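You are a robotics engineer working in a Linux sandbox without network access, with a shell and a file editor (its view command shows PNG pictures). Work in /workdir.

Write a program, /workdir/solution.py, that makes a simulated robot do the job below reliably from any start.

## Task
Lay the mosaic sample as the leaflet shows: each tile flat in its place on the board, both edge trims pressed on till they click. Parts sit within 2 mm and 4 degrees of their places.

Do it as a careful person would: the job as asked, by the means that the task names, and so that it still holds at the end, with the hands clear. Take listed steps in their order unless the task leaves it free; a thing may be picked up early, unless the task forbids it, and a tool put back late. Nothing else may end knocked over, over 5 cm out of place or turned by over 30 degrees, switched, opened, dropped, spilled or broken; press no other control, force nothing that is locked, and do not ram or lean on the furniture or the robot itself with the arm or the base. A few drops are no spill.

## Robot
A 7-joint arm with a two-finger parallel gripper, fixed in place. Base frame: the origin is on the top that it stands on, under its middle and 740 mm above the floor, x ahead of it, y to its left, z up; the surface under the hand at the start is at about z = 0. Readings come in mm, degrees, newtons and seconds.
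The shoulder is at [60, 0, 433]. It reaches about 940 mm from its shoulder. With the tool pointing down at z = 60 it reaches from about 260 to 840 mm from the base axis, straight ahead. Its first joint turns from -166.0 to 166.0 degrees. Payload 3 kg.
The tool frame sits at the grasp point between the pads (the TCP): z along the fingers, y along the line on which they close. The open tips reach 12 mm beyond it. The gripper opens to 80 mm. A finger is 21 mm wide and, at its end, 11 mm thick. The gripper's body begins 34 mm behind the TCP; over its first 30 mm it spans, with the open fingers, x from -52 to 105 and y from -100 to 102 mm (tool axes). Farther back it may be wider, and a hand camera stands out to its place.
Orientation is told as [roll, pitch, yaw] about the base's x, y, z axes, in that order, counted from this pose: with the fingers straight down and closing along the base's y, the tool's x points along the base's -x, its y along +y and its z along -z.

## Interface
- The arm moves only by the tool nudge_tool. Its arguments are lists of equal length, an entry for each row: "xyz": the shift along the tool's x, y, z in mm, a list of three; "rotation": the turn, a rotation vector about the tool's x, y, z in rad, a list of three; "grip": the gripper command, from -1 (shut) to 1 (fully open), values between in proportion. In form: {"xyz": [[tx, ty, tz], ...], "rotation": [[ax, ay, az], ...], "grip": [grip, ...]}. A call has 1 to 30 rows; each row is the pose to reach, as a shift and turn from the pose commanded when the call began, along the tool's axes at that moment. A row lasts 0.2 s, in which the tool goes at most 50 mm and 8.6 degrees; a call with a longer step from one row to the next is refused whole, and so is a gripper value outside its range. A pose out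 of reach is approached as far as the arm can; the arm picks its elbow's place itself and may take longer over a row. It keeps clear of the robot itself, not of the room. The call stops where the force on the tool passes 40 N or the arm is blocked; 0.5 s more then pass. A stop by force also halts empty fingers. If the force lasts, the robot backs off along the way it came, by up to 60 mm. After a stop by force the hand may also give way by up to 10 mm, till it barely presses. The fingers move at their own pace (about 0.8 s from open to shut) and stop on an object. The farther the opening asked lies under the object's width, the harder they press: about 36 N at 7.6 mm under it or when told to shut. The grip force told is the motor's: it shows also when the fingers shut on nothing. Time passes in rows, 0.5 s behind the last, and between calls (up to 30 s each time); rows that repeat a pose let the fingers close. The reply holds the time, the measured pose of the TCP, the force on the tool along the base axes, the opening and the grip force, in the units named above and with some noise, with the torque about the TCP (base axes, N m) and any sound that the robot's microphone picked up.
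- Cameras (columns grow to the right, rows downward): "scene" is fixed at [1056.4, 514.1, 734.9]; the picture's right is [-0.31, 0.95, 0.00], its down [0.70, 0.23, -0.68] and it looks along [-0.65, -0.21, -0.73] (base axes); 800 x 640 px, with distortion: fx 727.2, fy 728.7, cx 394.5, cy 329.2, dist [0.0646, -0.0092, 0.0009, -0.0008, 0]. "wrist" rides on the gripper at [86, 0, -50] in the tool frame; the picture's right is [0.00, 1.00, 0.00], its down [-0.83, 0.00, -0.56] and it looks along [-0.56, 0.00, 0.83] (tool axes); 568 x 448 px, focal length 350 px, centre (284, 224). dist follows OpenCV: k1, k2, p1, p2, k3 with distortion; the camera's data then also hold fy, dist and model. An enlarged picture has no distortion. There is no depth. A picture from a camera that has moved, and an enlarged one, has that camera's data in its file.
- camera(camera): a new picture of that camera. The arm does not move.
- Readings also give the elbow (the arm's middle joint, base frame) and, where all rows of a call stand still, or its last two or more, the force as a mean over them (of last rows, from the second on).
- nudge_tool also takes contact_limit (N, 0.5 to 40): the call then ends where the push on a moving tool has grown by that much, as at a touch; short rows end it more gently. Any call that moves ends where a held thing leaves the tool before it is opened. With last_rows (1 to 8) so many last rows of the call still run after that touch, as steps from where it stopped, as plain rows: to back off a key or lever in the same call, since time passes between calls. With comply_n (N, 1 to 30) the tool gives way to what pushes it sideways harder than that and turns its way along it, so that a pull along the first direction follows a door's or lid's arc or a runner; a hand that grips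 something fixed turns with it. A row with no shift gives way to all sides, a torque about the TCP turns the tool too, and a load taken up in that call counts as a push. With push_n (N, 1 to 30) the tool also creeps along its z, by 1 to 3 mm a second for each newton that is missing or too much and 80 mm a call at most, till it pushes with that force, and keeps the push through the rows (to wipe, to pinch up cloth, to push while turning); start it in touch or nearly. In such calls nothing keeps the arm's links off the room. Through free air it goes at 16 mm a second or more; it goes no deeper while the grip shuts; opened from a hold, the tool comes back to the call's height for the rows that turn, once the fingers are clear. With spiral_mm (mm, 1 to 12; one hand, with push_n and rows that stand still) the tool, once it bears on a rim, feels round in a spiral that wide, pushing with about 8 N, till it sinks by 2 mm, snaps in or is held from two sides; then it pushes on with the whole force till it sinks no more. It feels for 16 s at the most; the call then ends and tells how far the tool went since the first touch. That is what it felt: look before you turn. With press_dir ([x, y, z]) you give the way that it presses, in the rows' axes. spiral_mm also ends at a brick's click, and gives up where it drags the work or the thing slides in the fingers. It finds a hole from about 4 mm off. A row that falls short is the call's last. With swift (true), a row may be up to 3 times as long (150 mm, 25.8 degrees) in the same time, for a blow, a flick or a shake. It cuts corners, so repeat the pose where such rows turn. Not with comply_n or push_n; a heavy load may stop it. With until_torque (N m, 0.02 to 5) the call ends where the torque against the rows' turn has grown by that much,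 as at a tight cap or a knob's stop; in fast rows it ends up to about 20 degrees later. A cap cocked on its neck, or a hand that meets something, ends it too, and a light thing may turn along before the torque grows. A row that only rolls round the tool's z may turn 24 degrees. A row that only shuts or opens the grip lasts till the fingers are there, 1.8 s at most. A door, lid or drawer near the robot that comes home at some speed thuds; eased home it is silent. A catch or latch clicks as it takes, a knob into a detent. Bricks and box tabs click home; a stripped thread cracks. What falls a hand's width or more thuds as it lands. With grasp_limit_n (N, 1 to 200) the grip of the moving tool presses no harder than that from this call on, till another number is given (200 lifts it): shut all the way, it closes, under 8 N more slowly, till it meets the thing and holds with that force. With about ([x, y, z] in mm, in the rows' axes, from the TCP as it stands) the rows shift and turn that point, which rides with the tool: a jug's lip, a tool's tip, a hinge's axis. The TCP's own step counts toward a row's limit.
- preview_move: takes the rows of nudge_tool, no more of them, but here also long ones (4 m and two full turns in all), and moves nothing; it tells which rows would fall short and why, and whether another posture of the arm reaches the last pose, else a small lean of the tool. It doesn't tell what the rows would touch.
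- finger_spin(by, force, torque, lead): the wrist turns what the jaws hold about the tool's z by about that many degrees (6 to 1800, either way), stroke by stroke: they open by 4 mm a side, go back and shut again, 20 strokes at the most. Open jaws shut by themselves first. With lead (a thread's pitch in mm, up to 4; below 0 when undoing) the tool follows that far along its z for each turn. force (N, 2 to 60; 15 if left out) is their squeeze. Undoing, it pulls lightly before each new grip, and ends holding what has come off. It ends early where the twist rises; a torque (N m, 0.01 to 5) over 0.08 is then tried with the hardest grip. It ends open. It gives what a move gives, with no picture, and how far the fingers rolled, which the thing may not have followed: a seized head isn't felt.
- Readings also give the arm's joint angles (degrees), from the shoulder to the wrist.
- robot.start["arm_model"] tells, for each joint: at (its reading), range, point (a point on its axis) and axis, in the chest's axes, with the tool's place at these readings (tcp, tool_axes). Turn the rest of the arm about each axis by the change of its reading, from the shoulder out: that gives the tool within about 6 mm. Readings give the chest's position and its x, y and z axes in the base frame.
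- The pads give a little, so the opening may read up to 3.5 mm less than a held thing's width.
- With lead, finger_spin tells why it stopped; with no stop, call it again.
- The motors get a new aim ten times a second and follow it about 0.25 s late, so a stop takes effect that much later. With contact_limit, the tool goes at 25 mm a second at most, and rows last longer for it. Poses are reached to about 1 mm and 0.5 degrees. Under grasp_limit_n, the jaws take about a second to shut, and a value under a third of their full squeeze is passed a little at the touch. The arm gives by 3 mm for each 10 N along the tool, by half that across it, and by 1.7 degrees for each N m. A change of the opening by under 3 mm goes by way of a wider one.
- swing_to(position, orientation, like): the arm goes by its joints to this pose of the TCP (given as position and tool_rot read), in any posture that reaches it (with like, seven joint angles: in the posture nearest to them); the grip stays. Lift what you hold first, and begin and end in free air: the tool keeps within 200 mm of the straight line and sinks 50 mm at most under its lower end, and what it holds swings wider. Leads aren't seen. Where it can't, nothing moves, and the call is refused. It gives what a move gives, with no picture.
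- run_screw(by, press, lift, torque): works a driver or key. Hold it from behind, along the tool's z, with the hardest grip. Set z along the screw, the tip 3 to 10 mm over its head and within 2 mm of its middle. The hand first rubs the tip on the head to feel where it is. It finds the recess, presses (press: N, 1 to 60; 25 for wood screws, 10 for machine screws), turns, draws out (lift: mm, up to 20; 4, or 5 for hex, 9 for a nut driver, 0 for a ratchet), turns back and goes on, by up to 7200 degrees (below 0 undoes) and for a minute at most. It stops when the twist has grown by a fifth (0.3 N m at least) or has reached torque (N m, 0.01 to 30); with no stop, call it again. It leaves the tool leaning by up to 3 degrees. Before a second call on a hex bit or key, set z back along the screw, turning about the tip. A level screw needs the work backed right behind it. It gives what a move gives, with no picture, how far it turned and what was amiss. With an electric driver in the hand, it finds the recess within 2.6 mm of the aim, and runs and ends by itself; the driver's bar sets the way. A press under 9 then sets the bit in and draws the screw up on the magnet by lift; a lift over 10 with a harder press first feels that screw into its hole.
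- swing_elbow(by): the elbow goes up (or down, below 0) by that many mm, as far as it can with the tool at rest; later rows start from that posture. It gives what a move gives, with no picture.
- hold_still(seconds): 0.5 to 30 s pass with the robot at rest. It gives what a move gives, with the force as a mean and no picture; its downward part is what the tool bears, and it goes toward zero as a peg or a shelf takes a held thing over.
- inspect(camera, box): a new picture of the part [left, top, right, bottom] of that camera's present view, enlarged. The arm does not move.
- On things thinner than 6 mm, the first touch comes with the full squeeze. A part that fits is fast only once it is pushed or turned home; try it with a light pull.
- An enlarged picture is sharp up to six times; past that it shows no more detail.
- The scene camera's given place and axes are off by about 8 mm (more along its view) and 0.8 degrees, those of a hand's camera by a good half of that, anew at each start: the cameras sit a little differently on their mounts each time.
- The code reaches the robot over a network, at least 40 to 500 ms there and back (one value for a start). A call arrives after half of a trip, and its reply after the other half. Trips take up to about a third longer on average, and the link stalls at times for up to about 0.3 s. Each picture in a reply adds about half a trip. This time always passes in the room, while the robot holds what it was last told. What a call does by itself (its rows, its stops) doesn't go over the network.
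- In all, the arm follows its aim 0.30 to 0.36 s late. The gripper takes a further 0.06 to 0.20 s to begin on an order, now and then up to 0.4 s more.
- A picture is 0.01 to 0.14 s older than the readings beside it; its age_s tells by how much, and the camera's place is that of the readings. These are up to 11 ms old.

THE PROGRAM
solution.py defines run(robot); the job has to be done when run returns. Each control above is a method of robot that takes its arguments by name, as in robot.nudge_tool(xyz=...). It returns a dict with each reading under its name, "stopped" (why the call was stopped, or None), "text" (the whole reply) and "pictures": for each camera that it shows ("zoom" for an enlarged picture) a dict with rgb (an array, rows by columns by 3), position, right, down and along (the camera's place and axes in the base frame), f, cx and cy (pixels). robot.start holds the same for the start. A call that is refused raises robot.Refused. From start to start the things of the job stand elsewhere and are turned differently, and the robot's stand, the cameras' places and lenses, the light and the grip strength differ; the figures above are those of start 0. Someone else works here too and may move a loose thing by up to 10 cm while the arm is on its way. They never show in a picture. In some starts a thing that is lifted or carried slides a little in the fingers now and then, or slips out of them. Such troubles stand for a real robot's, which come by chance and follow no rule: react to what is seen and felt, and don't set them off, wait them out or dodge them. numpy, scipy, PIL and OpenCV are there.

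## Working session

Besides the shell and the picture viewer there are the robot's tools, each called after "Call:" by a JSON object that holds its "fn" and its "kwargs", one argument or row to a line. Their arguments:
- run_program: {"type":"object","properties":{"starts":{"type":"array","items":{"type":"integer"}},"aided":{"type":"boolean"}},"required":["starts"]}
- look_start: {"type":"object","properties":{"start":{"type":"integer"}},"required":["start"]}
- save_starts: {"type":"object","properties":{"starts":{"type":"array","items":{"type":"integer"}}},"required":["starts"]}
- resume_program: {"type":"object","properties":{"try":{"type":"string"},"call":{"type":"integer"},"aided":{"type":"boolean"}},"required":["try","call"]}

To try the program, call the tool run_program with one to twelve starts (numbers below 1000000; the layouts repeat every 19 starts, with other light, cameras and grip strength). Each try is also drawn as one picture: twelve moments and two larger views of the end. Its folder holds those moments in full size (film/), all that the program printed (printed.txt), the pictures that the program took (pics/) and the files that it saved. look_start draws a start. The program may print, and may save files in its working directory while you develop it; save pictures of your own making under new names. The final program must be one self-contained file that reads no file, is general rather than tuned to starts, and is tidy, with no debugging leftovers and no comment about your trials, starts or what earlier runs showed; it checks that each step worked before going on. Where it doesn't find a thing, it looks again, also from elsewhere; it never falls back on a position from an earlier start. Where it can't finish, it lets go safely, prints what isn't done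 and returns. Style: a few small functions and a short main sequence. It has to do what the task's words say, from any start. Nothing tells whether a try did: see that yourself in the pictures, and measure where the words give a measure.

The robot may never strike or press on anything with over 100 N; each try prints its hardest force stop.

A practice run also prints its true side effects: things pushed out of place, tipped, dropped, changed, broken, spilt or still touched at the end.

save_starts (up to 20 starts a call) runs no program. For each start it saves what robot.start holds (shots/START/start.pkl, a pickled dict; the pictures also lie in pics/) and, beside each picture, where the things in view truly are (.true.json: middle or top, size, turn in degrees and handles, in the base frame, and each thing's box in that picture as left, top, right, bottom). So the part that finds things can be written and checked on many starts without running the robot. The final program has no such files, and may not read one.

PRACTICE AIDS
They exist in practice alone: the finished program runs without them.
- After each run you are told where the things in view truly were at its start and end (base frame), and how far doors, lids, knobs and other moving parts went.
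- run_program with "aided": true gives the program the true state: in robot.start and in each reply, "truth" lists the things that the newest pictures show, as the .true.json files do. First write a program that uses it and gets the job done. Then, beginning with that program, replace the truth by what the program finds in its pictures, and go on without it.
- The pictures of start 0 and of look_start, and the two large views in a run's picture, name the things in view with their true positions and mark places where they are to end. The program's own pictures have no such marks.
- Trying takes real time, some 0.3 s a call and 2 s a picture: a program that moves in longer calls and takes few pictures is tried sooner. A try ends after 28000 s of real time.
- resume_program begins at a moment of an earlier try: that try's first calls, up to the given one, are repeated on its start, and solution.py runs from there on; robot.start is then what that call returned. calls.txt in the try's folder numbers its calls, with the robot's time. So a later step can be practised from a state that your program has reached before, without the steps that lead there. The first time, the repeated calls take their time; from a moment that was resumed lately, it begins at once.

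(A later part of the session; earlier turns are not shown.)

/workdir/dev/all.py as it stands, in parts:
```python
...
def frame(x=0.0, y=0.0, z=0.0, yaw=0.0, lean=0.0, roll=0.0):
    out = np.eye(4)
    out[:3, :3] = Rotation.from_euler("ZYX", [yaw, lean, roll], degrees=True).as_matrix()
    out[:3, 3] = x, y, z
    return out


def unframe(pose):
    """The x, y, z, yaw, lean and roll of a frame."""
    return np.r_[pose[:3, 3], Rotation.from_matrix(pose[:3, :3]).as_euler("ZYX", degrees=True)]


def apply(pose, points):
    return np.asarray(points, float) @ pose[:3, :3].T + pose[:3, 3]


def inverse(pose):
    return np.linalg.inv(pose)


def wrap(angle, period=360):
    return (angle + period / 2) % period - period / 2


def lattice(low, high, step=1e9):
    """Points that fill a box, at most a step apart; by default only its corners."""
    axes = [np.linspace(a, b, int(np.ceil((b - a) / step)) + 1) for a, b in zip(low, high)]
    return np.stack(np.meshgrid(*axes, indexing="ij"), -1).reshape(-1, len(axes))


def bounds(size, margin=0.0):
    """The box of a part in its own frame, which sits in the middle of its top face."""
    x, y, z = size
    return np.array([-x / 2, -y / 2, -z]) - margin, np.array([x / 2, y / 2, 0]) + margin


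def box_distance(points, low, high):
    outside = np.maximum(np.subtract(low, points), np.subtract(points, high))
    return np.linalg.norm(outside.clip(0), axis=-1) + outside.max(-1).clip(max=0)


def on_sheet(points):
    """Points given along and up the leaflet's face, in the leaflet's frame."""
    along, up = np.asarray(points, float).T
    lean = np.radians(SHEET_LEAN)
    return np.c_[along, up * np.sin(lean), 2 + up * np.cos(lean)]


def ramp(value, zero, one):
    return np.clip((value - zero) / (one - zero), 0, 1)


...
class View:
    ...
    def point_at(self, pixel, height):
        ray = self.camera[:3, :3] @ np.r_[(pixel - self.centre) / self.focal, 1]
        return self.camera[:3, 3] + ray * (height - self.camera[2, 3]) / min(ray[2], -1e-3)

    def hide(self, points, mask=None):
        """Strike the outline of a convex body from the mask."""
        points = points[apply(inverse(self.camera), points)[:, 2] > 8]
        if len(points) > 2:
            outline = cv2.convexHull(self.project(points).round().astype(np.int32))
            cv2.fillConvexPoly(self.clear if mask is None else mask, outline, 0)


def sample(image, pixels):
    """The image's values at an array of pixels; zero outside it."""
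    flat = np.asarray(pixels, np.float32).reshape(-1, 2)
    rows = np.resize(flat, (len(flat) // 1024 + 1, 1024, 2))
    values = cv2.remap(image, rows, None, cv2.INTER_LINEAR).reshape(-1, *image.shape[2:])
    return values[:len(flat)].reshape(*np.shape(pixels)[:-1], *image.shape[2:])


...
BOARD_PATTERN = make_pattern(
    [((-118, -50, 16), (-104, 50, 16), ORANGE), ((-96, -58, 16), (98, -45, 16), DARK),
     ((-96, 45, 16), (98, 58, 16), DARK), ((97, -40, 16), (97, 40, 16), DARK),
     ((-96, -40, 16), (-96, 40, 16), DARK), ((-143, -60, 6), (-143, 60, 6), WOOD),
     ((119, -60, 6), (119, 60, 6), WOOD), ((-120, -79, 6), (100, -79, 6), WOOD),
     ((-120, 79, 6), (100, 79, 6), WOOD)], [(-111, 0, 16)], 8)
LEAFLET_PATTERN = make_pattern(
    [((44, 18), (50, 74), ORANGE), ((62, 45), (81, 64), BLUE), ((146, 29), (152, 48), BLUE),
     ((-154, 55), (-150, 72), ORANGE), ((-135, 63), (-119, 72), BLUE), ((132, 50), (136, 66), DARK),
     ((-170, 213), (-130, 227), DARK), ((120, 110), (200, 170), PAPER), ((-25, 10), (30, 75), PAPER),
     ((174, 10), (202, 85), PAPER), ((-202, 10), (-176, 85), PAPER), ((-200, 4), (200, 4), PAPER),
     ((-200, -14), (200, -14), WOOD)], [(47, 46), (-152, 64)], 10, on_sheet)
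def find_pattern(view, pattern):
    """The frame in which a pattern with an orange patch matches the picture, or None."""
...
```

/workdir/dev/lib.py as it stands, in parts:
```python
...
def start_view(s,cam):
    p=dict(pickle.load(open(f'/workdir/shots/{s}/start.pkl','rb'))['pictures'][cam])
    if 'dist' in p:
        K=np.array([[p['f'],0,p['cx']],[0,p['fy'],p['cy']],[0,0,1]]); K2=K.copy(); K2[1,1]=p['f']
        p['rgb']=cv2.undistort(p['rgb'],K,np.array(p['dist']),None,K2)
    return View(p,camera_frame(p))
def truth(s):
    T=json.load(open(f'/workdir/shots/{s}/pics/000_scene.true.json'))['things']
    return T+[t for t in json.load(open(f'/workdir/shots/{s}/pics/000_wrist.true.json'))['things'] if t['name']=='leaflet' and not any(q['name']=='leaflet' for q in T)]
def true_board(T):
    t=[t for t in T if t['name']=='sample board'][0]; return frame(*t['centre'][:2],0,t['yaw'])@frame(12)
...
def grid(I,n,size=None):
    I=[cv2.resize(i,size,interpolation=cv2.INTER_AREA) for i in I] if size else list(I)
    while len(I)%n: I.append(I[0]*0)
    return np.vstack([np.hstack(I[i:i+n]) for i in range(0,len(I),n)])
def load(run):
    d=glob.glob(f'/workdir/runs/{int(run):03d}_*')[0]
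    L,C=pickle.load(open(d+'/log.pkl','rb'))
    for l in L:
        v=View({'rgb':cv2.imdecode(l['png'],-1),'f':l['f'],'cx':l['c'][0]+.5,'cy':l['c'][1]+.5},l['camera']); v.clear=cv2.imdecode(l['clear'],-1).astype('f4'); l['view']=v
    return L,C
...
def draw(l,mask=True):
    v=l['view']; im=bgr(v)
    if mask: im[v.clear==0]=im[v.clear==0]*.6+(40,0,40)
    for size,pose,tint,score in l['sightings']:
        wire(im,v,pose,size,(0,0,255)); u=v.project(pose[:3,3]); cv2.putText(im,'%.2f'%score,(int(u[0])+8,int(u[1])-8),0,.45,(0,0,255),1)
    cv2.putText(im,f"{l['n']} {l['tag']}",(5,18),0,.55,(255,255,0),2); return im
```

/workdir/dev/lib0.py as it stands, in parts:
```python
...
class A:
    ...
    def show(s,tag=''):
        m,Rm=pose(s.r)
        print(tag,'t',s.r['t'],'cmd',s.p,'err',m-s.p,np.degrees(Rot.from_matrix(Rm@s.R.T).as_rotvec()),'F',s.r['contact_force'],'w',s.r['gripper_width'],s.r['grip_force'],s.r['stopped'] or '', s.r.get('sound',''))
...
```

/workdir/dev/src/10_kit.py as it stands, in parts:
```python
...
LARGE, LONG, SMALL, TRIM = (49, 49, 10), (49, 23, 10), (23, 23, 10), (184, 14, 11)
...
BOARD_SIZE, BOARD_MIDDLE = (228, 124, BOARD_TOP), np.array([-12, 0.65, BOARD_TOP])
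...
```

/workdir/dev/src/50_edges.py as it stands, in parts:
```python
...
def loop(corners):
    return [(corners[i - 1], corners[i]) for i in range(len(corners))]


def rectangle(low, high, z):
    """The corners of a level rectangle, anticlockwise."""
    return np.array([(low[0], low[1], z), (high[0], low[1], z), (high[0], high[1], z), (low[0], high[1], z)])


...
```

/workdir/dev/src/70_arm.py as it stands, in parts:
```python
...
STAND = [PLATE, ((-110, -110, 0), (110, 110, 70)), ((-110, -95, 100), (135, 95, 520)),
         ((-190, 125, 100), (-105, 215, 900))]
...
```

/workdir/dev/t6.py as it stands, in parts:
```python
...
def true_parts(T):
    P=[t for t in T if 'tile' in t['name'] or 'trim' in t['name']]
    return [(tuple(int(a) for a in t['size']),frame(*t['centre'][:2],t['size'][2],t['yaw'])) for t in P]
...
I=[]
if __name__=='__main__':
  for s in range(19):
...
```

```bash
cd /workdir/dev; cat > tr.sh <<'E'
#!/bin/bash
# tr.sh RUN START [width] [exclude]
f=$(ls -d /workdir/runs/$(printf %03d $1)_start$2)/trace.txt
grep -v -E "survey  -> True|STOP place/feel|feel_height|${4:-zzzz}" $f | sed -E 's/ +/ /g; s/would fall short: row [0-9, ]+//; s/ \(1 is at the shoulder\)//; s/; another posture.*//' | cut -c1-${3:-150}
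E
cat > lib_load.py <<'E'
E
rm lib_load.py
sed -i 's/def load(run):/def load(run,start="*"):/; s#{int(run):03d}_\*#{int(run):03d}_start{start}#' lib.py
cat > show.py <<'E'
from lib import *
import sys
L,C=load(sys.argv[1],sys.argv[2]); sel=[int(a) for a in sys.argv[3:] if a.isdigit()]
if not sel: print([(l['n'],l['tag'].split('/')[-1][:9]) for l in L]); sys.exit()
I=[draw(l,'raw' not in sys.argv) for l in L if l['n'] in sel]
cv2.imwrite('../v/a.png',grid(I,3 if len(I)>4 else min(len(I),2),(568,448) if len(I)>1 else None))
E
./tr.sh 13 3 150 'check_|pick' 
```

```text
 2 2 find_fixtures -> [1.6]
 3 2 elbow (14.90 -14.60 -19.30 148.50 -6.90 45.30 1.00)
 13 15 elbow (19.00 35.00 11.50 132.50 -27.20 14.50 20.10)
 17 19 elbow (7.70 11.50 25.20 147.10 -12.70 22.90 9.30)
 21 24 elbow (4.70 17.10 22.70 137.50 -14.60 27.50 -85.20)
 28 32 elbow (20.30 34.90 10.50 132.50 -24.70 14.30 -161.90)
 31 35 measure_board 1 -> True [3.7]
 32 35 elbow (13.40 23.10 20.50 127.50 -15.10 31.60 -169.60)
 35 43 measure_leaflet -> True 
 35 43 correct_scene_camera -> None 
 35 43 noted 13 missing ()
 35 43 ===== 0 white long tile [389.67 101.49 10. 107. 0. 0. ]
 36 43 elbow (24.70 7.10 26.90 128.00 -17.80 48.00 -72.90)
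 39 52 sight white long tile -> True (1.00 True [ 0.27 -0.16 0.27] 1.00 [389.07 101.99 10. 108.35 0. 0. ]) 
 85 113 place white long tile -> True ([-0.1] ) 
 85 113 ===== 1 blue large tile [473.67 528.99 10. -3. 0. 0. ]
 86 113 elbow (13.70 36.80 9.20 136.50 -37.70 8.90 -166.70)
 89 117 sight blue large tile -> True (1.00 True [-0.32 -0.68 0.65] 1.00 [473.5 528.51 10. -1.35 0. 0. ]) 
 99 129 STOP place/go stopped in row 8: the held thing left the tool; the commanded pose is now the measured one (442.30 346.00 63.20) (0.30 -0.70 -0.
 99 131 go [429.11 257.19 62. 225.15 0. ] [429.11 257.19 38.8 225.15 0. ] -> False 
 101 134 place blue large tile -> False 
 105 139 ===== 2 teal long tile [247.17 84.99 10. 6. 0. 0. ]
 108 142 sight teal long tile -> True (0.97 True [ 0.14 -1.03 0.33] 1.00 [246.45 86.38 10. 5.39 0. 0. ]) 
 143 187 place teal long tile -> True ([0.1] ) 
 143 187 ===== 3 black small tile [691.17 470.49 10. 27. 0. 0. ]
 144 187 elbow (28.70 37.70 2.50 132.40 -8.10 10.10 -96.40)
 147 192 sight black small tile -> True (1.00 True [-0.79 -0.19 0.26] 0.86 [690.53 468.32 10. 24.9 0. 0. ]) 
 147 192 drag black small tile -> False 
 147 192 ===== 4 white large tile [329.67 185.49 10. 44. 0. 0. ]
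 150 197 sight white large tile -> True (1.00 True [ 0.26 -0.16 0.27] 1.00 [330.86 184.21 10. 45.32 0. 0. ]) 
 181 239 place white large tile -> True ([0.] ) 
 181 239 ===== 5 grey long tile [554.67 462.99 10. 110. 0. 0. ]
 184 242 sight grey long tile -> True (1.00 True [ 0.03 -0.2 0.28] 1.00 [554.92 463.96 10. 109.27 0. 0. ]) 
 214 282 place grey long tile -> True ([0.1] ) 
 214 282 ===== 6 blue small tile [197.67 335.49 10. 56. 0. 0. ]
 217 286 sight blue small tile -> True (0.99 True [-0.26 -0.65 0.63] 1.00 [196.06 336.53 10. 59.01 0. 0. ]) 
 249 328 place blue small tile -> True ([0.1] ) 
 249 328 ===== 7 black long tile [304.17 14.49 10. 10. 0. 0. ]
 252 332 sight black long tile -> True (1.00 True [-1.3 -0.29 0.36] 0.70 [304.93 14.22 10. 9.05 0. 0. ]) 
 283 374 place black long tile -> True ([0.1] ) 
 283 374 ===== 8 blue long tile [596.67 246.99 10. -3. 0. 0. ]
 286 376 sight blue long tile -> True (1.00 True [-0.41 -1.01 0.69] 1.00 [595.9 246.34 10. -0.28 0. 0. ]) 
 287 376 elbow (9.00 42.50 13.90 114.70 -22.50 25.00 -137.20)
 298 391 elbow (9.60 47.00 13.10 112.00 -24.00 23.60 -139.00)
 326 426 place blue long tile -> True ([-0.1] ) 
 326 426 ===== 9 teal small tile [674.67 521.49 10. 17. 0. 0. ]
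 329 430 sight teal small tile -> True (1.00 True [ 0.04 -1.01 0.27] 1.00 [674.36 519.03 10. 18.12 0. 0. ]) 
 329 430 drag teal small tile -> False 
 329 430 ===== 10 gold edge trim [379.17 345.99 11. 31.47 0. 0. ]
 333 434 elbow (64.80 13.30 -13.70 150.60 10.30 16.70 10.20)
 337 443 sight gold edge trim -> True (0.80 True [-0.05 0.02 -0.42] 0.98 [381.08 345.93 11. 30.72 0. 0. ]) 
 338 443 elbow (24.50 23.80 19.30 133.40 -18.60 25.20 -152.30)
 376 498 place gold edge trim -> True ([0.2 0.1 0.2] snap) 
 376 498 ===== 11 gold edge trim [343.17 446.49 11. 41.84 0. 0. ]
 377 498 elbow (17.50 46.80 12.10 112.00 -22.10 23.40 -179.10)
 380 502 sight gold edge trim -> True (0.80 True [-0.3 0.04 -0.51] 0.85 [346.25 448.36 11. 41.19 0. 0. ]) 
 380 502 drag gold edge trim -> False 
```

```bash
cd /workdir/dev; for s in 1 2 7; do echo "--- $s"; ./tr.sh 13 $s 140 'check_|pick.*True|elbow|place.*True|sight.*True|=====|measure|find_f|correct'; done; grep -A14 '===== 10' ../runs/013_start1/trace.txt | cut -c1-200
```

```text
--- 1
 34 47 noted 12 missing ()
 238 338 drag blue small tile -> False 
 242 342 preview row 3, 5 (row 3: the arm would meet the robot's body; short by 10.0 mm and 0.0 degrees
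 243 342 preview row 15 (row 15: joint 6 at its end; short by 26.0 mm and 0.0 degrees
 244 342 preview row 16 (row 16: joint 4, 6 at its end; short by 25.0 mm and 0.0 degrees; another postur
 245 342 preview row 16 (row 16: joint 4, 6 at its end; short by 25.0 mm and 0.0 degrees; another postur
 246 342 preview row 23, 24, 25 (row 23: the arm would meet the robot's body; short by 10.0 mm and 0.0 degrees
 247 342 preview row 6, 8 (row 6: the arm would meet the robot's body; short by 13.0 mm and 0.0 degrees
 247 342 go [274.75 -44.81 40. -44.31 0. ] [274.75 -44.81 15.5 -44.31 0. ] -> False 
 248 342 preview row 25, 26, 27, 28, 29 (row 25: joint 4, 6, 7 at its end; short by 2.0 mm and 45.0 degr
 249 342 preview row 16, 17 (row 16: joint 7 at its end; short by 2.0 mm and 28.0 degrees; another postu
 250 342 preview row 15, 16, 17, 18 (row 15: joint 7 at its end; short by 0.0 mm and 33.0 degrees; anoth
 251 342 preview row 16, 17 (row 16: joint 7 at its end; short by 2.0 mm and 28.0 degrees; another postu
 252 342 preview row 21, 22 (row 21: joint 7 at its end; short by 4.0 mm and 29.0 degrees; another postu
 253 342 preview row 14, 15, 16 (row 14: joint 4, 6, 7 at its end; short by 5.0 mm and 37.0 degrees; ano
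 253 342 go [274.75 -44.81 40. 135.69 0. ] [274.75 -44.81 15.5 135.69 0. ] -> False 
 254 342 preview row 15, 16, 17 (row 15: the arm would meet the robot's body; short by 9.0 mm and 0.0 degrees
 255 342 preview row 25, 26, 27 (row 25: the arm would meet the robot's body; short by 8.0 mm and 0.0 degrees
 256 342 preview row 26, 27, 28 (row 26: the arm would meet the robot's body; short by 10.0 mm and 0.0 degrees
 257 342 preview row 26, 27, 28 (row 26: the arm would meet the robot's body; short by 10.0 mm and 0.0 degrees
 258 342 preview row 18, 19 (row 18: the arm would meet the robot's body; short by 4.0 mm and 0.0 degrees
 259 342 preview row 18, 19, 20 (row 18: the arm would meet the robot's body; short by 7.0 mm and 0.0 degrees
 259 342 go [274.75 -44.81 40. 45.69 0. ] [274.75 -44.81 15.5 45.69 0. ] -> False 
 259 342 drag black long tile -> False 
 275 370 go [ 492.7 -267.44 62. -92.68 0. ] [ 492.7 -267.44 38.8 -92.68 0. ] -> False 
 275 370 place blue long tile -> False 
 340 455 STOP place stopped in row 5: the force on the tool changed by as much as was asked; the commanded pos (399.50 -297.60 40.30) (0.20 
 354 480 place gold edge trim -> False ([6. 6. 6.1] ) 
--- 2
 32 46 noted 13 missing (blue long tile)
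 36 55 noted 12 missing ()
 37 55 noted 8 missing ()
 44 67 STOP pick stopped in row 9: the force on the tool changed by as much as was asked; the commanded pos (531.30 30.40 21.90) (-0.20 0.60
 46 73 pick white long tile G[531.5 30.8 15.5 69.4 0. ] o61 -> False 
 84 128 preview row 25, 26 (row 25: joint 7 at its end; short by 0.0 mm and 71.0 degrees; another postu
 85 128 preview row 25, 26 (row 25: joint 7 at its end; short by 0.0 mm and 71.0 degrees; another postu
 86 128 preview row 25, 26 (row 25: joint 7 at its end; short by 0.0 mm and 71.0 degrees; another postu
 87 128 preview row 25, 26 (row 25: joint 7 at its end; short by 0.0 mm and 71.0 degrees; another postu
 88 128 preview row 19 (row 19: joint 7 at its end; short by 7.0 mm and 69.0 degrees
 89 128 preview row 14, 15 (row 14: joint 7 at its end; short by 4.0 mm and 71.0 degrees; another postu
 89 128 go [658.79 -12.44 90. 126. 0. ] -> False 
 99 144 sight blue large tile -> False 
 101 146 preview row 15, 16, 17 (row 15: joint 2, 7 at its end; short by 7.0 mm and 120.0 degrees; anoth
 102 146 preview row 16, 17, 18, 19, 20 (row 16: joint 7 at its end; short by 0.0 mm and 112.0 degrees; 
 103 146 preview row 17, 18, 19 (row 17: joint 2, 7 at its end; short by 1.0 mm and 123.0 degrees; anoth
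 104 146 preview row 17, 18, 19, 20 (row 17: joint 2, 7 at its end; short by 1.0 mm and 127.0 degrees; a
 104 146 go [ 507.84 -172.75 330. -21.09 0. ] -> False 
 106 148 preview row 16, 17, 18, 19, 20 (row 16: joint 2, 7 at its end; short by 15.0 mm and 135.0 degre
 107 148 preview row 16, 17, 18, 19, 20, 21, 22, 23, 24 (row 16: joint 7 at its end; short by 0.0 mm and
 108 148 preview row 19, 20, 21, 22, 23 (row 19: joint 2, 7 at its end; short by 2.0 mm and 153.0 degree
 109 148 preview row 17, 18, 19, 20, 21, 22, 23 (row 17: joint 2, 7 at its end; short by 2.0 mm and 119.
 109 148 go [ 327.76 -398.37 330. -56.09 0. ] -> False 
 114 159 noted 11 missing ()
 115 159 noted 5 missing ()
 119 166 drag blue large tile -> False 
 218 313 drag grey long tile -> False 
 362 527 STOP place stopped in row 5: the force on the tool changed by as much as was asked; the commanded pos (562.90 -242.60 40.60) (0.20 
 376 553 place gold edge trim -> False ([6. 6. 5.9] ) 
 385 563 preview row 27, 28 (row 27: joint 7 at its end; short by 0.0 mm and 15.0 degrees; another postu
 386 563 preview row 27, 28, 29 (row 27: joint 7 at its end; short by 0.0 mm and 15.0 degrees; another p
 387 563 preview row 28, 29 (row 28: joint 7 at its end; short by 0.0 mm and 15.0 degrees; another postu
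 388 563 preview row 20 (row 20: joint 7 at its end; short by 2.0 mm and 16.0 degrees
 389 563 preview row 15, 16 (row 15: joint 7 at its end; short by 2.0 mm and 16.0 degrees; another postu
 390 563 preview row 15, 16, 17 (row 15: joint 7 at its end; short by 0.0 mm and 16.0 degrees; another p
 390 563 go [463.92 -48.98 170. 165.8 0. ] -> False 
 398 577 STOP pick stopped in row 8: the force on the tool changed by as much as was asked; the commanded pos (411.00 -24.90 23.10) (-0.10 0
 400 582 pick gold edge trim G[410. -26.2 18. -17.7 0. ] o26 -> False 
 404 585 preview row 27, 28 (row 27: joint 7 at its end; short by 0.0 mm and 19.0 degrees; another postu
 405 585 preview row 27, 28, 29 (row 27: joint 7 at its end; short by 0.0 mm and 18.0 degrees; another p
 406 585 preview row 28, 29 (row 28: joint 7 at its end; short by 0.0 mm and 19.0 degrees; another postu
 407 585 preview row 20 (row 20: joint 7 at its end; short by 2.0 mm and 20.0 degrees
 408 585 preview row 15, 16 (row 15: joint 7 at its end; short by 2.0 mm and 21.0 degrees; another postu
 409 585 preview row 15, 16, 17 (row 15: joint 7 at its end; short by 1.0 mm and 20.0 degrees; another p
 409 585 go [466.16 -44.12 170. 162.31 0. ] -> False 
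 417 599 STOP pick stopped in row 8: the force on the tool changed by as much as was asked; the commanded pos (409.40 -27.50 22.90) (0.10 0.
 419 604 pick gold edge trim G[409.9 -26.2 18. -17.5 0. ] o26 -> False 
 423 607 preview row 27, 28 (row 27: joint 7 at its end; short by 0.0 mm and 19.0 degrees; another postu
 424 607 preview row 27, 28, 29 (row 27: joint 7 at its end; short by 0.0 mm and 18.0 degrees; another p
 425 607 preview row 28, 29 (row 28: joint 7 at its end; short by 0.0 mm and 19.0 degrees; another postu
 426 607 preview row 20 (row 20: joint 7 at its end; short by 3.0 mm and 20.0 degrees
 427 607 preview row 15, 16 (row 15: joint 7 at its end; short by 2.0 mm and 21.0 degrees; another postu
 428 607 preview row 15, 16, 17 (row 15: joint 7 at its end; short by 0.0 mm and 20.0 degrees; another p
 428 607 go [466.22 -43.94 170. 162.55 0. ] -> False 
 436 621 STOP pick stopped in row 8: the force on the tool changed by as much as was asked; the commanded pos (410.20 -25.50 22.90) (-0.60 0
 438 626 pick gold edge trim G[409.9 -26.2 18. -17.4 0. ] o26 -> False 
--- 7
 33 39 noted 17 missing ()
 37 50 drag white long tile -> False [2.4]
 70 99 preview row 3, 4, 5 (row 3: the arm would meet the robot's body; short by 4.0 mm and 0.0 degrees
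 71 99 preview row 12, 13, 14 (row 12: the arm would meet the robot's body; short by 6.0 mm and 0.0 degrees
 72 99 preview row 13, 14, 15 (row 13: the arm would meet the robot's body; short by 6.0 mm and 0.0 degrees
 73 99 preview row 13, 14, 15 (row 13: the arm would meet the robot's body; short by 6.0 mm and 0.0 degrees
 74 99 preview row 22, 23, 24 (row 22: the arm would meet the robot's body; short by 6.0 mm and 0.0 degrees
 75 99 preview row 6, 7, 8 (row 6: the arm would meet the robot's body; short by 9.0 mm and 0.0 degrees
 75 99 go [272.91 73.25 40. 78.03 0. ] [272.91 73.25 15.5 78.03 0. ] -> False 
 76 99 preview row 14, 15, 16 (row 14: the arm would meet the robot's body; short by 4.0 mm and 0.0 degrees
 289 380 drag blue long tile -> False 
 369 484 place gold edge trim -> False ([6. 5.9 6. ] ) 
 314   422 ===== 10 gold edge trim [451.43 -77.35  11.     4.58   0.     0.  ]
 314   422 survey  -> True  
 317   425 sight  gold edge trim -> True (0.71 True [-0.13  0.03 -0.27] 0.79 [459.04 -77.17  11.     4.73   0.     0.  ]) 
 327   441 pick  gold edge trim G[445.1 -78.3  18.    4.7   0. ] o26 -> True  
 328   441 check_hold  -> True ([-0.09 -0.61 -0.33 -0.77 -2.51 -0.  ] [0.15 0.13 0.45 0.11 0.45 0.3 ] 0.83) 
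 331   444  check_board  -> True ([-0.38 -0.21 -0.05] [0.44 0.14 0.14] 1.00) 
 332   444  check_hold  -> True ([ 0.19  0.7   0.3  -0.   -0.7   0.  ] [0.12 0.12 0.44 0.11 0.42 0.3 ] 0.94) 
 340   455  STOP place stopped in row 5: the force on the tool changed by as much as was asked; the commanded pos (399.50 -297.60 40.30) (0.20 0.30 -0.20) 13.40
 341   457  check_hold  -> True ([-1.05  0.25  0.4   0.02 -0.22 -0.  ] [0.11 0.11 0.43 0.1  0.42 0.3 ] 0.95) 
 346   464   STOP place/feel_height stopped in row 9: the force on the tool changed by as much as was asked; the commanded pos (413.00 -299.10 45.00) (-0.90 0.10 1.90) 0.00
 347   468  feel_height  [ 413.16 -298.51   39.     -2.68    0.  ] 20 -> 33.00  
 349   469   STOP place/feel_height stopped in row 9: the force on the tool changed by as much as was asked; the commanded pos (348.90 -294.90 45.00) (-1.30 0.70 1.30) 0.00
 350   473  feel_height  [ 348.23 -295.47   39.     -2.68    0.  ] 20 -> 33.00  
 352   475   STOP place/feel_height stopped in row 9: the force on the tool changed by as much as was asked; the commanded pos (477.40 -302.40 45.10) (-0.30 -0.30 0.70) 0.00
 353   479  feel_height  [ 478.09 -301.54   39.     -2.68    0.  ] 20 -> 33.10  
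```

```bash
cd /workdir/dev; cat > t7.py <<'E'
from lib import *
I=[]
for s in (3,1,2,7):
    L,C=load(13,s)
    for l in L:
        if l['tag'].endswith('sight') and l['part']>=10: I.append(draw(l))
cv2.imwrite('../v/a.png',grid(I[:12],3,(568,448)))
E
python3 t7.py
```

```text
(no output)
```

View /workdir/v/a.png

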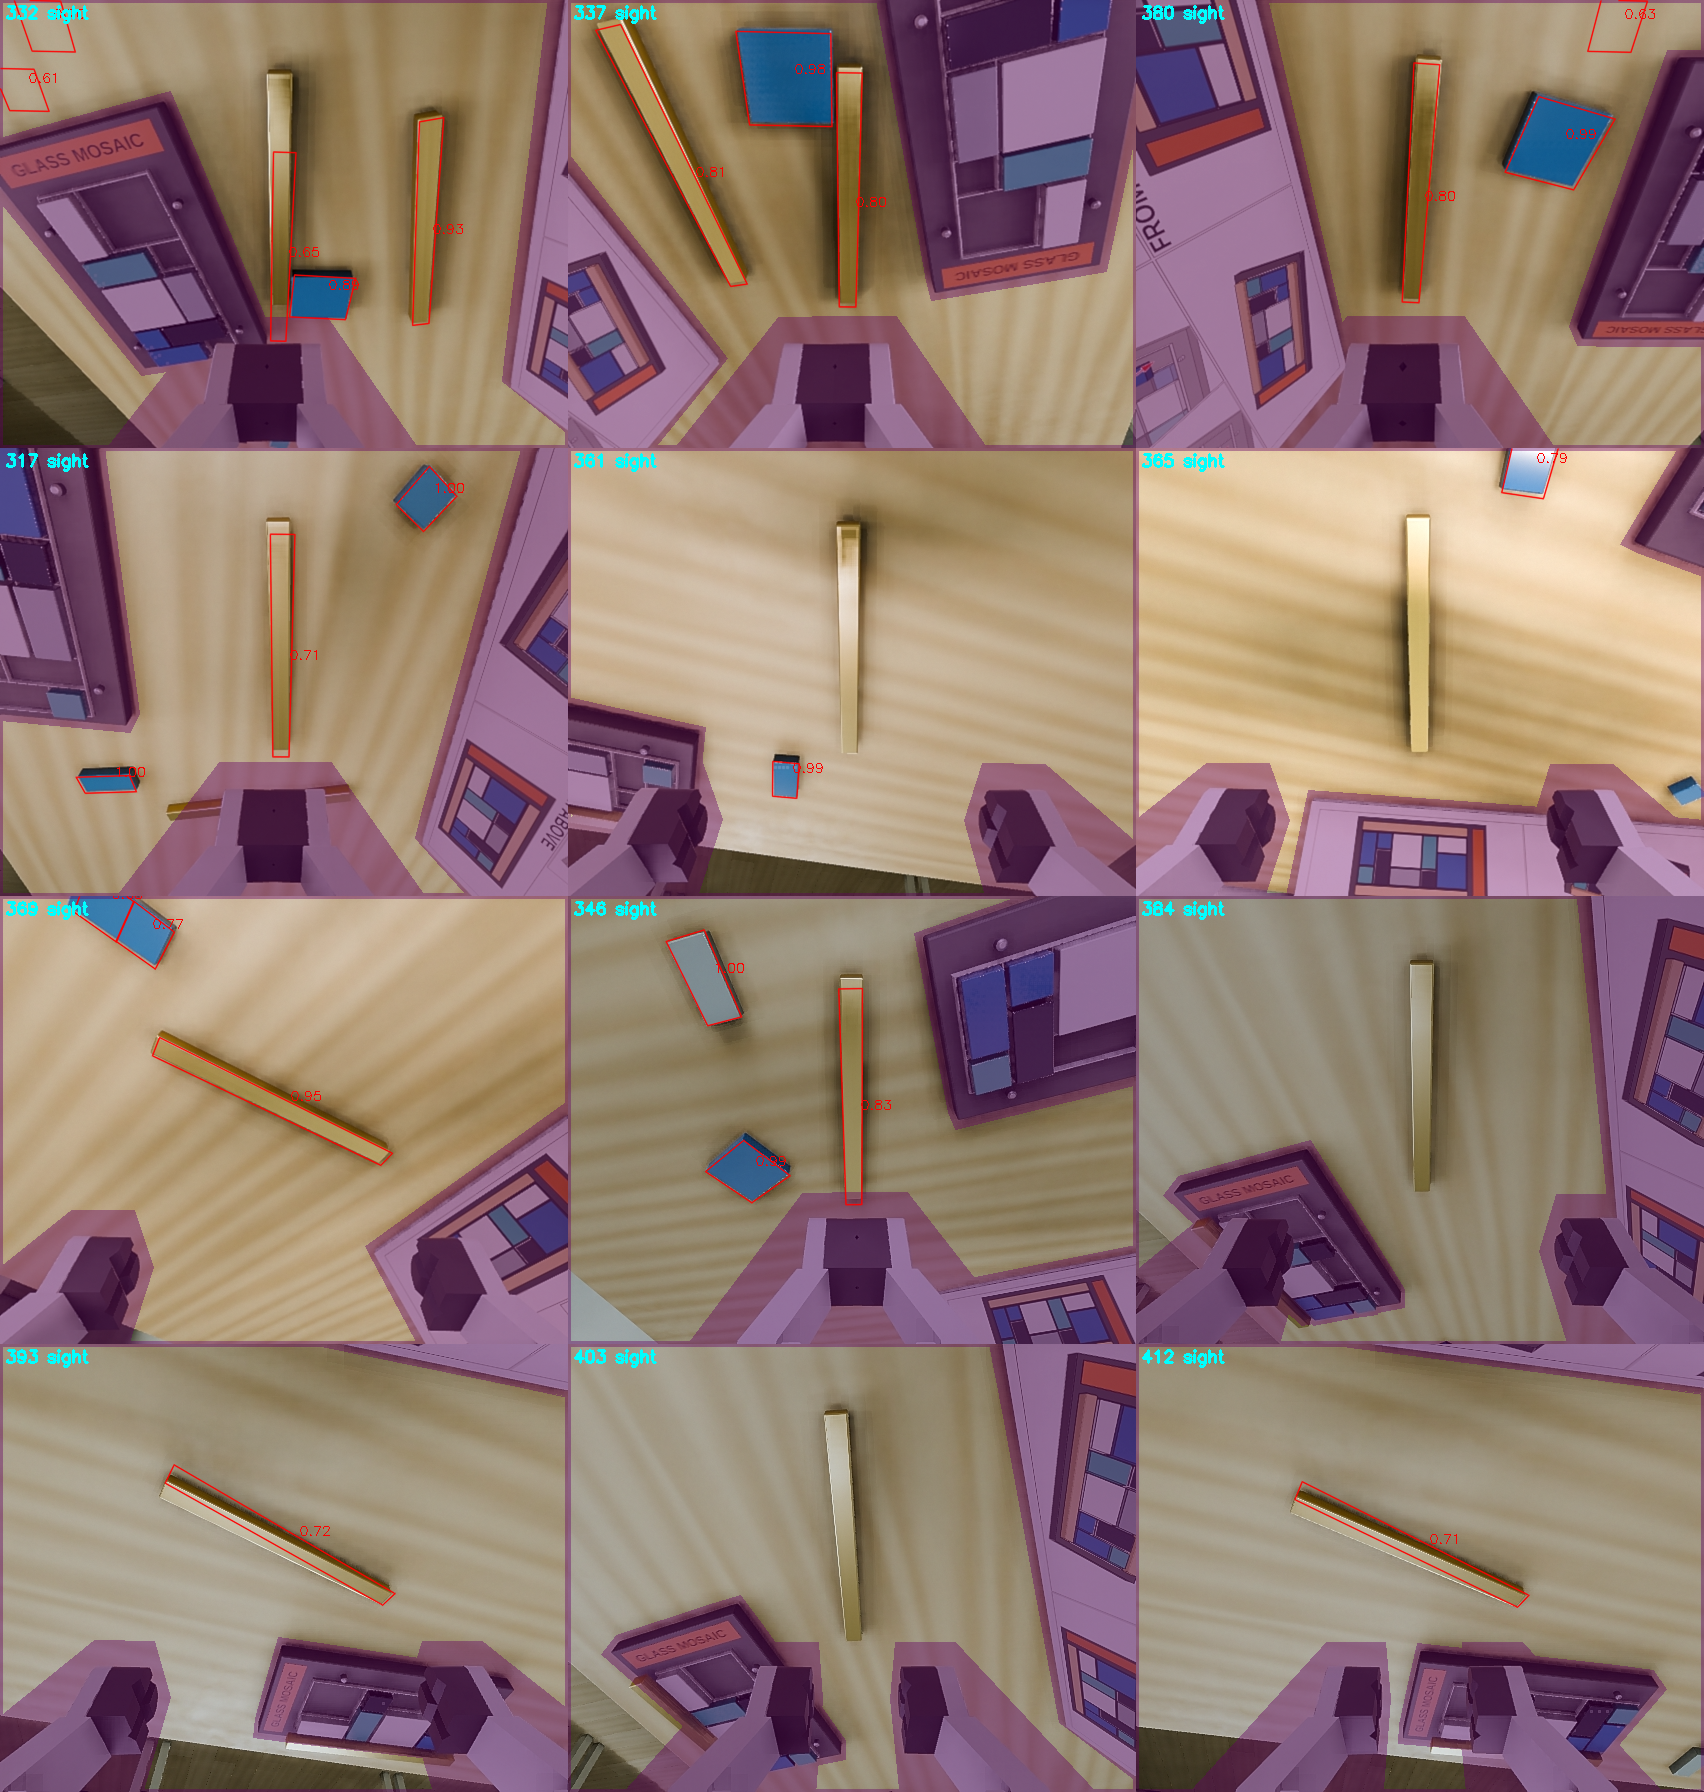

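```bash
cd /workdir/dev; cat > src/55_outline.py <<'E'


# ---------------------------------------------------------------- searching for a part's outline

def edge_field(rgb, blur):
    """The sharp edges of a picture as vectors of up to unit length, at twice the angle of their normal."""
    shade = np.sqrt(rgb + 20) if rgb.min() >= 0 else rgb
    fine = cv2.GaussianBlur(shade, (0, 0), 0.8)
    dx, dy = (cv2.Sobel(fine, -1, *order, scale=1 / 8) for order in ((1, 0), (0, 1)))
    doubled = np.dstack([(dx * dx - dy * dy).sum(2), 2 * (dx * dy).sum(2)])
    size = np.linalg.norm(doubled, axis=2) + 1e-9
    slope = np.sqrt(size)
    weight = ramp(slope - cv2.medianBlur(np.uint8(np.clip(200 * slope, 0, 255)), 11) / 200, 0.02, 0.2)
    return cv2.GaussianBlur(np.float32(doubled * (weight / size)[..., None]), (0, 0), blur)


def outline_scores(view, field, size, poses):
    """For each of many poses, how well a part's visible edges lie on those of the picture."""
    low, high = bounds(size, -0.3)
    corners = np.array([loop(rectangle(low, high, z)) for z in (high[2], low[2])]).reshape(8, 2, 3)
    seen_from = inverse(view.camera) @ poses
    ends = np.einsum("nij,ekj->neki", seen_from[:, :3, :3], corners) + seen_from[:, None, None, :3, 3]
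    ends = np.float32(ends[..., :2] / ends[..., 2:].clip(1) * view.focal + view.centre)
    along = ends[:, :, 1] - ends[:, :, 0]
    pixels = ends[:, :, :1] + along[:, :, None] * np.linspace(0.06, 0.94, 10, dtype=np.float32)[:, None]
    values = sample(np.dstack([field * view.clear[..., None], view.clear]), pixels).mean(2)
    angle = 2 * np.arctan2(along[..., 0], -along[..., 1])
    fit = values[..., 0] * np.cos(angle) + values[..., 1] * np.sin(angle) + 0.25 * (1 - values[..., 2])
    eye = -np.einsum("nji,nj->ni", seen_from[:, :3, :3], seen_from[:, :3, 3])
    facing = np.cross(corners[:4, 1] - corners[:4, 0], eye[:, None] - corners[:4, 0])[..., 2] < 0
    return np.where(facing, (fit[:, :4] + fit[:, 4:]) / 2, fit[:, :4]).mean(1)


def frames(changes):
    """Many frames at once, from rows of x, y, z, yaw, lean and roll."""
    out = np.tile(np.eye(4), (len(changes), 1, 1))
    out[:, :3, :3] = Rotation.from_euler("ZYX", changes[:, 3:], degrees=True).as_matrix()
    out[:, :3, 3] = changes[:, :3]
    return out
E
cat > t8.py <<'E'
from lib import *
from t6 import true_parts
import time,sys
def find_trims(view, middle, span):
    field=edge_field(view.rgb,1.0)
    segs=cv2.createLineSegmentDetector().detect(cv2.cvtColor(view.rgb.astype('u1'),cv2.COLOR_RGB2GRAY))[0].reshape(-1,2,2)
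    segs2=cv2.createLineSegmentDetector().detect(view.rgb[...,2].astype('u1'))[0].reshape(-1,2,2)
    found=[]
    for seg in np.r_[segs2]:
        if np.linalg.norm(seg[1]-seg[0])<20 or sample(view.clear,np.linspace(*seg,9)).mean()<0.8: continue
        a,b=(view.point_at(p,11) for p in seg); n=np.linalg.norm(b-a)
        if not 45<n<200 or abs((a+b)/2-middle)[:2].max()>span: continue
        g=frame(*(a+b)/2,np.degrees(np.arctan2(*(b-a)[1::-1])))
        r=max(184-n,0)/2+6
        P=g@frames(lattice((-r,-22,0,0,0,0),(r,22,0,0,0,0),1.5)); S=outline_scores(view,field,TRIM,P); g=P[S.argmax()]
        P=g@frames(lattice((-3,-3,0,-3,0,0),(3,3,0,3,0,0),0.75)*(1,1,1,.6,1,1)); S=outline_scores(view,field,TRIM,P)
        found.append((S.max(),P[S.argmax()]))
    found.sort(key=lambda f:-f[0]); out=[]
    for s,p in found:
        if all(box_distance(apply(inverse(q),lattice(*bounds(TRIM),10)@p[:3,:3].T+p[:3,3]),*bounds(TRIM)).min()>3 for _,q in out): out.append((s,p))
    return out,len(found),field
I=[]
if __name__=='__main__':
 if sys.argv[1]=='scene':
  for s in range(19):
    v=start_view(s,'scene'); T=truth(s); B=find_pattern(v,BOARD_PATTERN); Lf=find_pattern(v,LEAFLET_PATTERN)
    v.hide(apply(B@frame(*BOARD_MIDDLE),lattice(*bounds(BOARD_SIZE,4))))
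    v.hide(apply(Lf,np.r_[on_sheet([(-215,-6),(215,-6),(-215,300),(215,300)]),[(-215,195,0),(215,195,0)]]))
    [v.hide(lattice(*b,50)) for b in STAND]
    t=time.time(); F,n,field=find_trims(v,B[:3,3],540); t=time.time()-t
    D=B@inverse(true_board(T)); P=[D@p for z,p in true_parts(T) if z==TRIM]
    print(s,'%.1fs'%t,n,len(P),[('%.2f'%sc,int(min(np.linalg.norm(p[:2,3]-q[:2,3]) for q in P))) for sc,p in F[:4]])
 else:
  for s in (3,1,2,7):
    L,C=load(13,s)
    for l in L:
        if l['tag'].endswith('sight') and l['part']>=10:
            v=l['view']; t=time.time(); F,n,field=find_trims(v,l['hand'][:3,3],300); t=time.time()-t
            P=[p for z,p in true_parts(l['truth']) if z==TRIM]
            def err(p):
                q=min(P,key=lambda q:np.linalg.norm(p[:2,3]-q[:2,3])); e=unframe(inverse(q)@p); return '%.1f %.1f %.1f'%(e[0],e[1],wrap(e[3],180))
            print(s,l['n'],'%.1fs'%t,n,[('%.2f'%sc,err(p)) for sc,p in F[:3]])
            I.append(np.uint8(np.clip(np.linalg.norm(field,axis=2)*255,0,255)))
  cv2.imwrite('../v/a.png',grid(I[:9],3))
E
python3 t8.py wrist; python3 t8.py scene
```

```text
3 332 0.6s 10 [('0.76', '-0.4 0.8 0.4'), ('0.73', '-0.2 0.7 -0.3'), ('0.39', '118.0 -75.4 -9.3')]
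3 337 0.7s 11 [('0.77', '0.3 0.9 -0.7'), ('0.75', '0.5 0.8 0.3'), ('0.41', '103.3 -33.8 -89.3')]
3 380 0.4s 6 [('0.74', '0.3 0.8 0.2'), ('0.42', '113.0 -110.5 -11.5'), ('0.41', '119.7 -74.0 -8.8')]
1 317 0.3s 5 [('0.76', '0.7 0.2 -0.1')]
1 361 0.5s 8 [('0.58', '-0.5 -0.4 -0.6'), ('0.30', '-162.9 82.8 -8.5'), ('0.18', '-271.9 -132.4 73.6')]
1 365 0.2s 3 [('0.77', '-0.9 -0.0 -0.4')]
1 369 0.7s 11 [('0.70', '-0.5 0.1 -0.4'), ('0.36', '-195.5 62.7 -5.8'), ('0.25', '31.6 -276.5 72.7')]
2 346 0.5s 8 [('0.64', '-0.3 0.1 0.2'), ('0.41', '-154.1 -107.3 14.9'), ('0.35', '21.5 -145.4 43.8')]
2 384 0.2s 3 [('0.73', '-0.1 -0.3 0.8')]
2 393 0.2s 5 [('0.68', '0.3 -0.1 1.1'), ('0.40', '8.0 -38.9 -0.9')]
2 403 0.2s 3 [('0.77', '-0.5 -0.7 0.7')]
2 412 0.2s 4 [('0.66', '0.1 0.3 1.0')]
2 422 0.4s 5 [('0.77', '-0.2 -0.6 0.8')]
2 431 0.2s 4 [('0.59', '0.2 -0.0 1.1')]
2 441 0.4s 6 [('0.77', '-0.3 -0.3 0.9'), ('0.35', '19.0 -29.9 -0.8')]
2 445 0.2s 3 [('0.75', '-0.0 -0.9 0.3')]
2 448 0.2s 3 [('0.57', '-0.8 -0.7 0.5')]
7 326 0.4s 6 [('0.76', '-0.2 0.8 0.7'), ('0.60', '-1.4 2.0 0.6')]
7 330 0.2s 2 [('0.72', '0.0 0.1 0.9')]
7 378 0.6s 10 [('0.71', '-1.2 0.4 0.6'), ('0.35', '46.6 -58.0 -6.1'), ('0.29', '245.1 -77.2 -4.6')]
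0 4.1s 63 2 [('0.57', 3), ('0.47', 4), ('0.41', 313), ('0.41', 583)]
1 2.1s 30 2 [('0.69', 0), ('0.46', 1), ('0.42', 554), ('0.40', 528)]
2 8.7s 143 2 [('0.41', 356), ('0.40', 547), ('0.40', 616), ('0.39', 413)]
3 4.8s 75 2 [('0.68', 1), ('0.66', 0), ('0.42', 600), ('0.39', 101)]
4 3.3s 50 2 [('0.48', 1), ('0.45', 429), ('0.45', 408), ('0.40', 431)]
5 4.3s 67 2 [('0.68', 9), ('0.65', 4), ('0.40', 626), ('0.38', 471)]
6 6.0s 80 2 [('0.66', 3), ('0.46', 712), ('0.43', 9), ('0.43', 345)]
7 4.8s 77 2 [('0.58', 2), ('0.58', 4), ('0.48', 469), ('0.42', 438)]
8 7.2s 109 2 [('0.60', 3), ('0.53', 2), ('0.43', 599), ('0.40', 379)]
9 5.5s 83 2 [('0.60', 1), ('0.58', 1), ('0.40', 649), ('0.40', 114)]
10 4.4s 67 2 [('0.53', 3), ('0.43', 229), ('0.39', 3), ('0.39', 395)]
11 4.0s 56 2 [('0.65', 0), ('0.63', 0), ('0.42', 171), ('0.41', 548)]
12 5.0s 55 2 [('0.64', 5), ('0.52', 0), ('0.48', 507), ('0.41', 160)]
13 7.2s 79 2 [('0.64', 4), ('0.57', 2), ('0.57', 566), ('0.42', 108)]
14 5.3s 69 2 [('0.66', 1), ('0.56', 3), ('0.42', 497), ('0.40', 352)]
15 3.0s 44 2 [('0.71', 1), ('0.69', 1), ('0.59', 185), ('0.45', 319)]
16 5.6s 72 2 [('0.68', 4), ('0.60', 470), ('0.60', 0), ('0.42', 657)]
17 5.1s 53 2 [('0.65', 3), ('0.64', 3), ('0.50', 481), ('0.46', 433)]
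18 5.6s 67 2 [('0.62', 1), ('0.58', 2), ('0.39', 391), ('0.37', 286)]
```

```bash
cd /workdir/dev; cat > t7.py <<'E'
from lib import *
I=[]
for s in (3,1,2,7):
    L,C=load(13,s)
    for l in L:
        if l['tag'].endswith('check_hold') and l['part']>=10: I.append(draw(l,False))
print(len(I)); cv2.imwrite('../v/a.png',grid(I[:3]+I[6:9]+I[-3:],3,(568,448)))
E
python3 t7.py
```

```text
21
```

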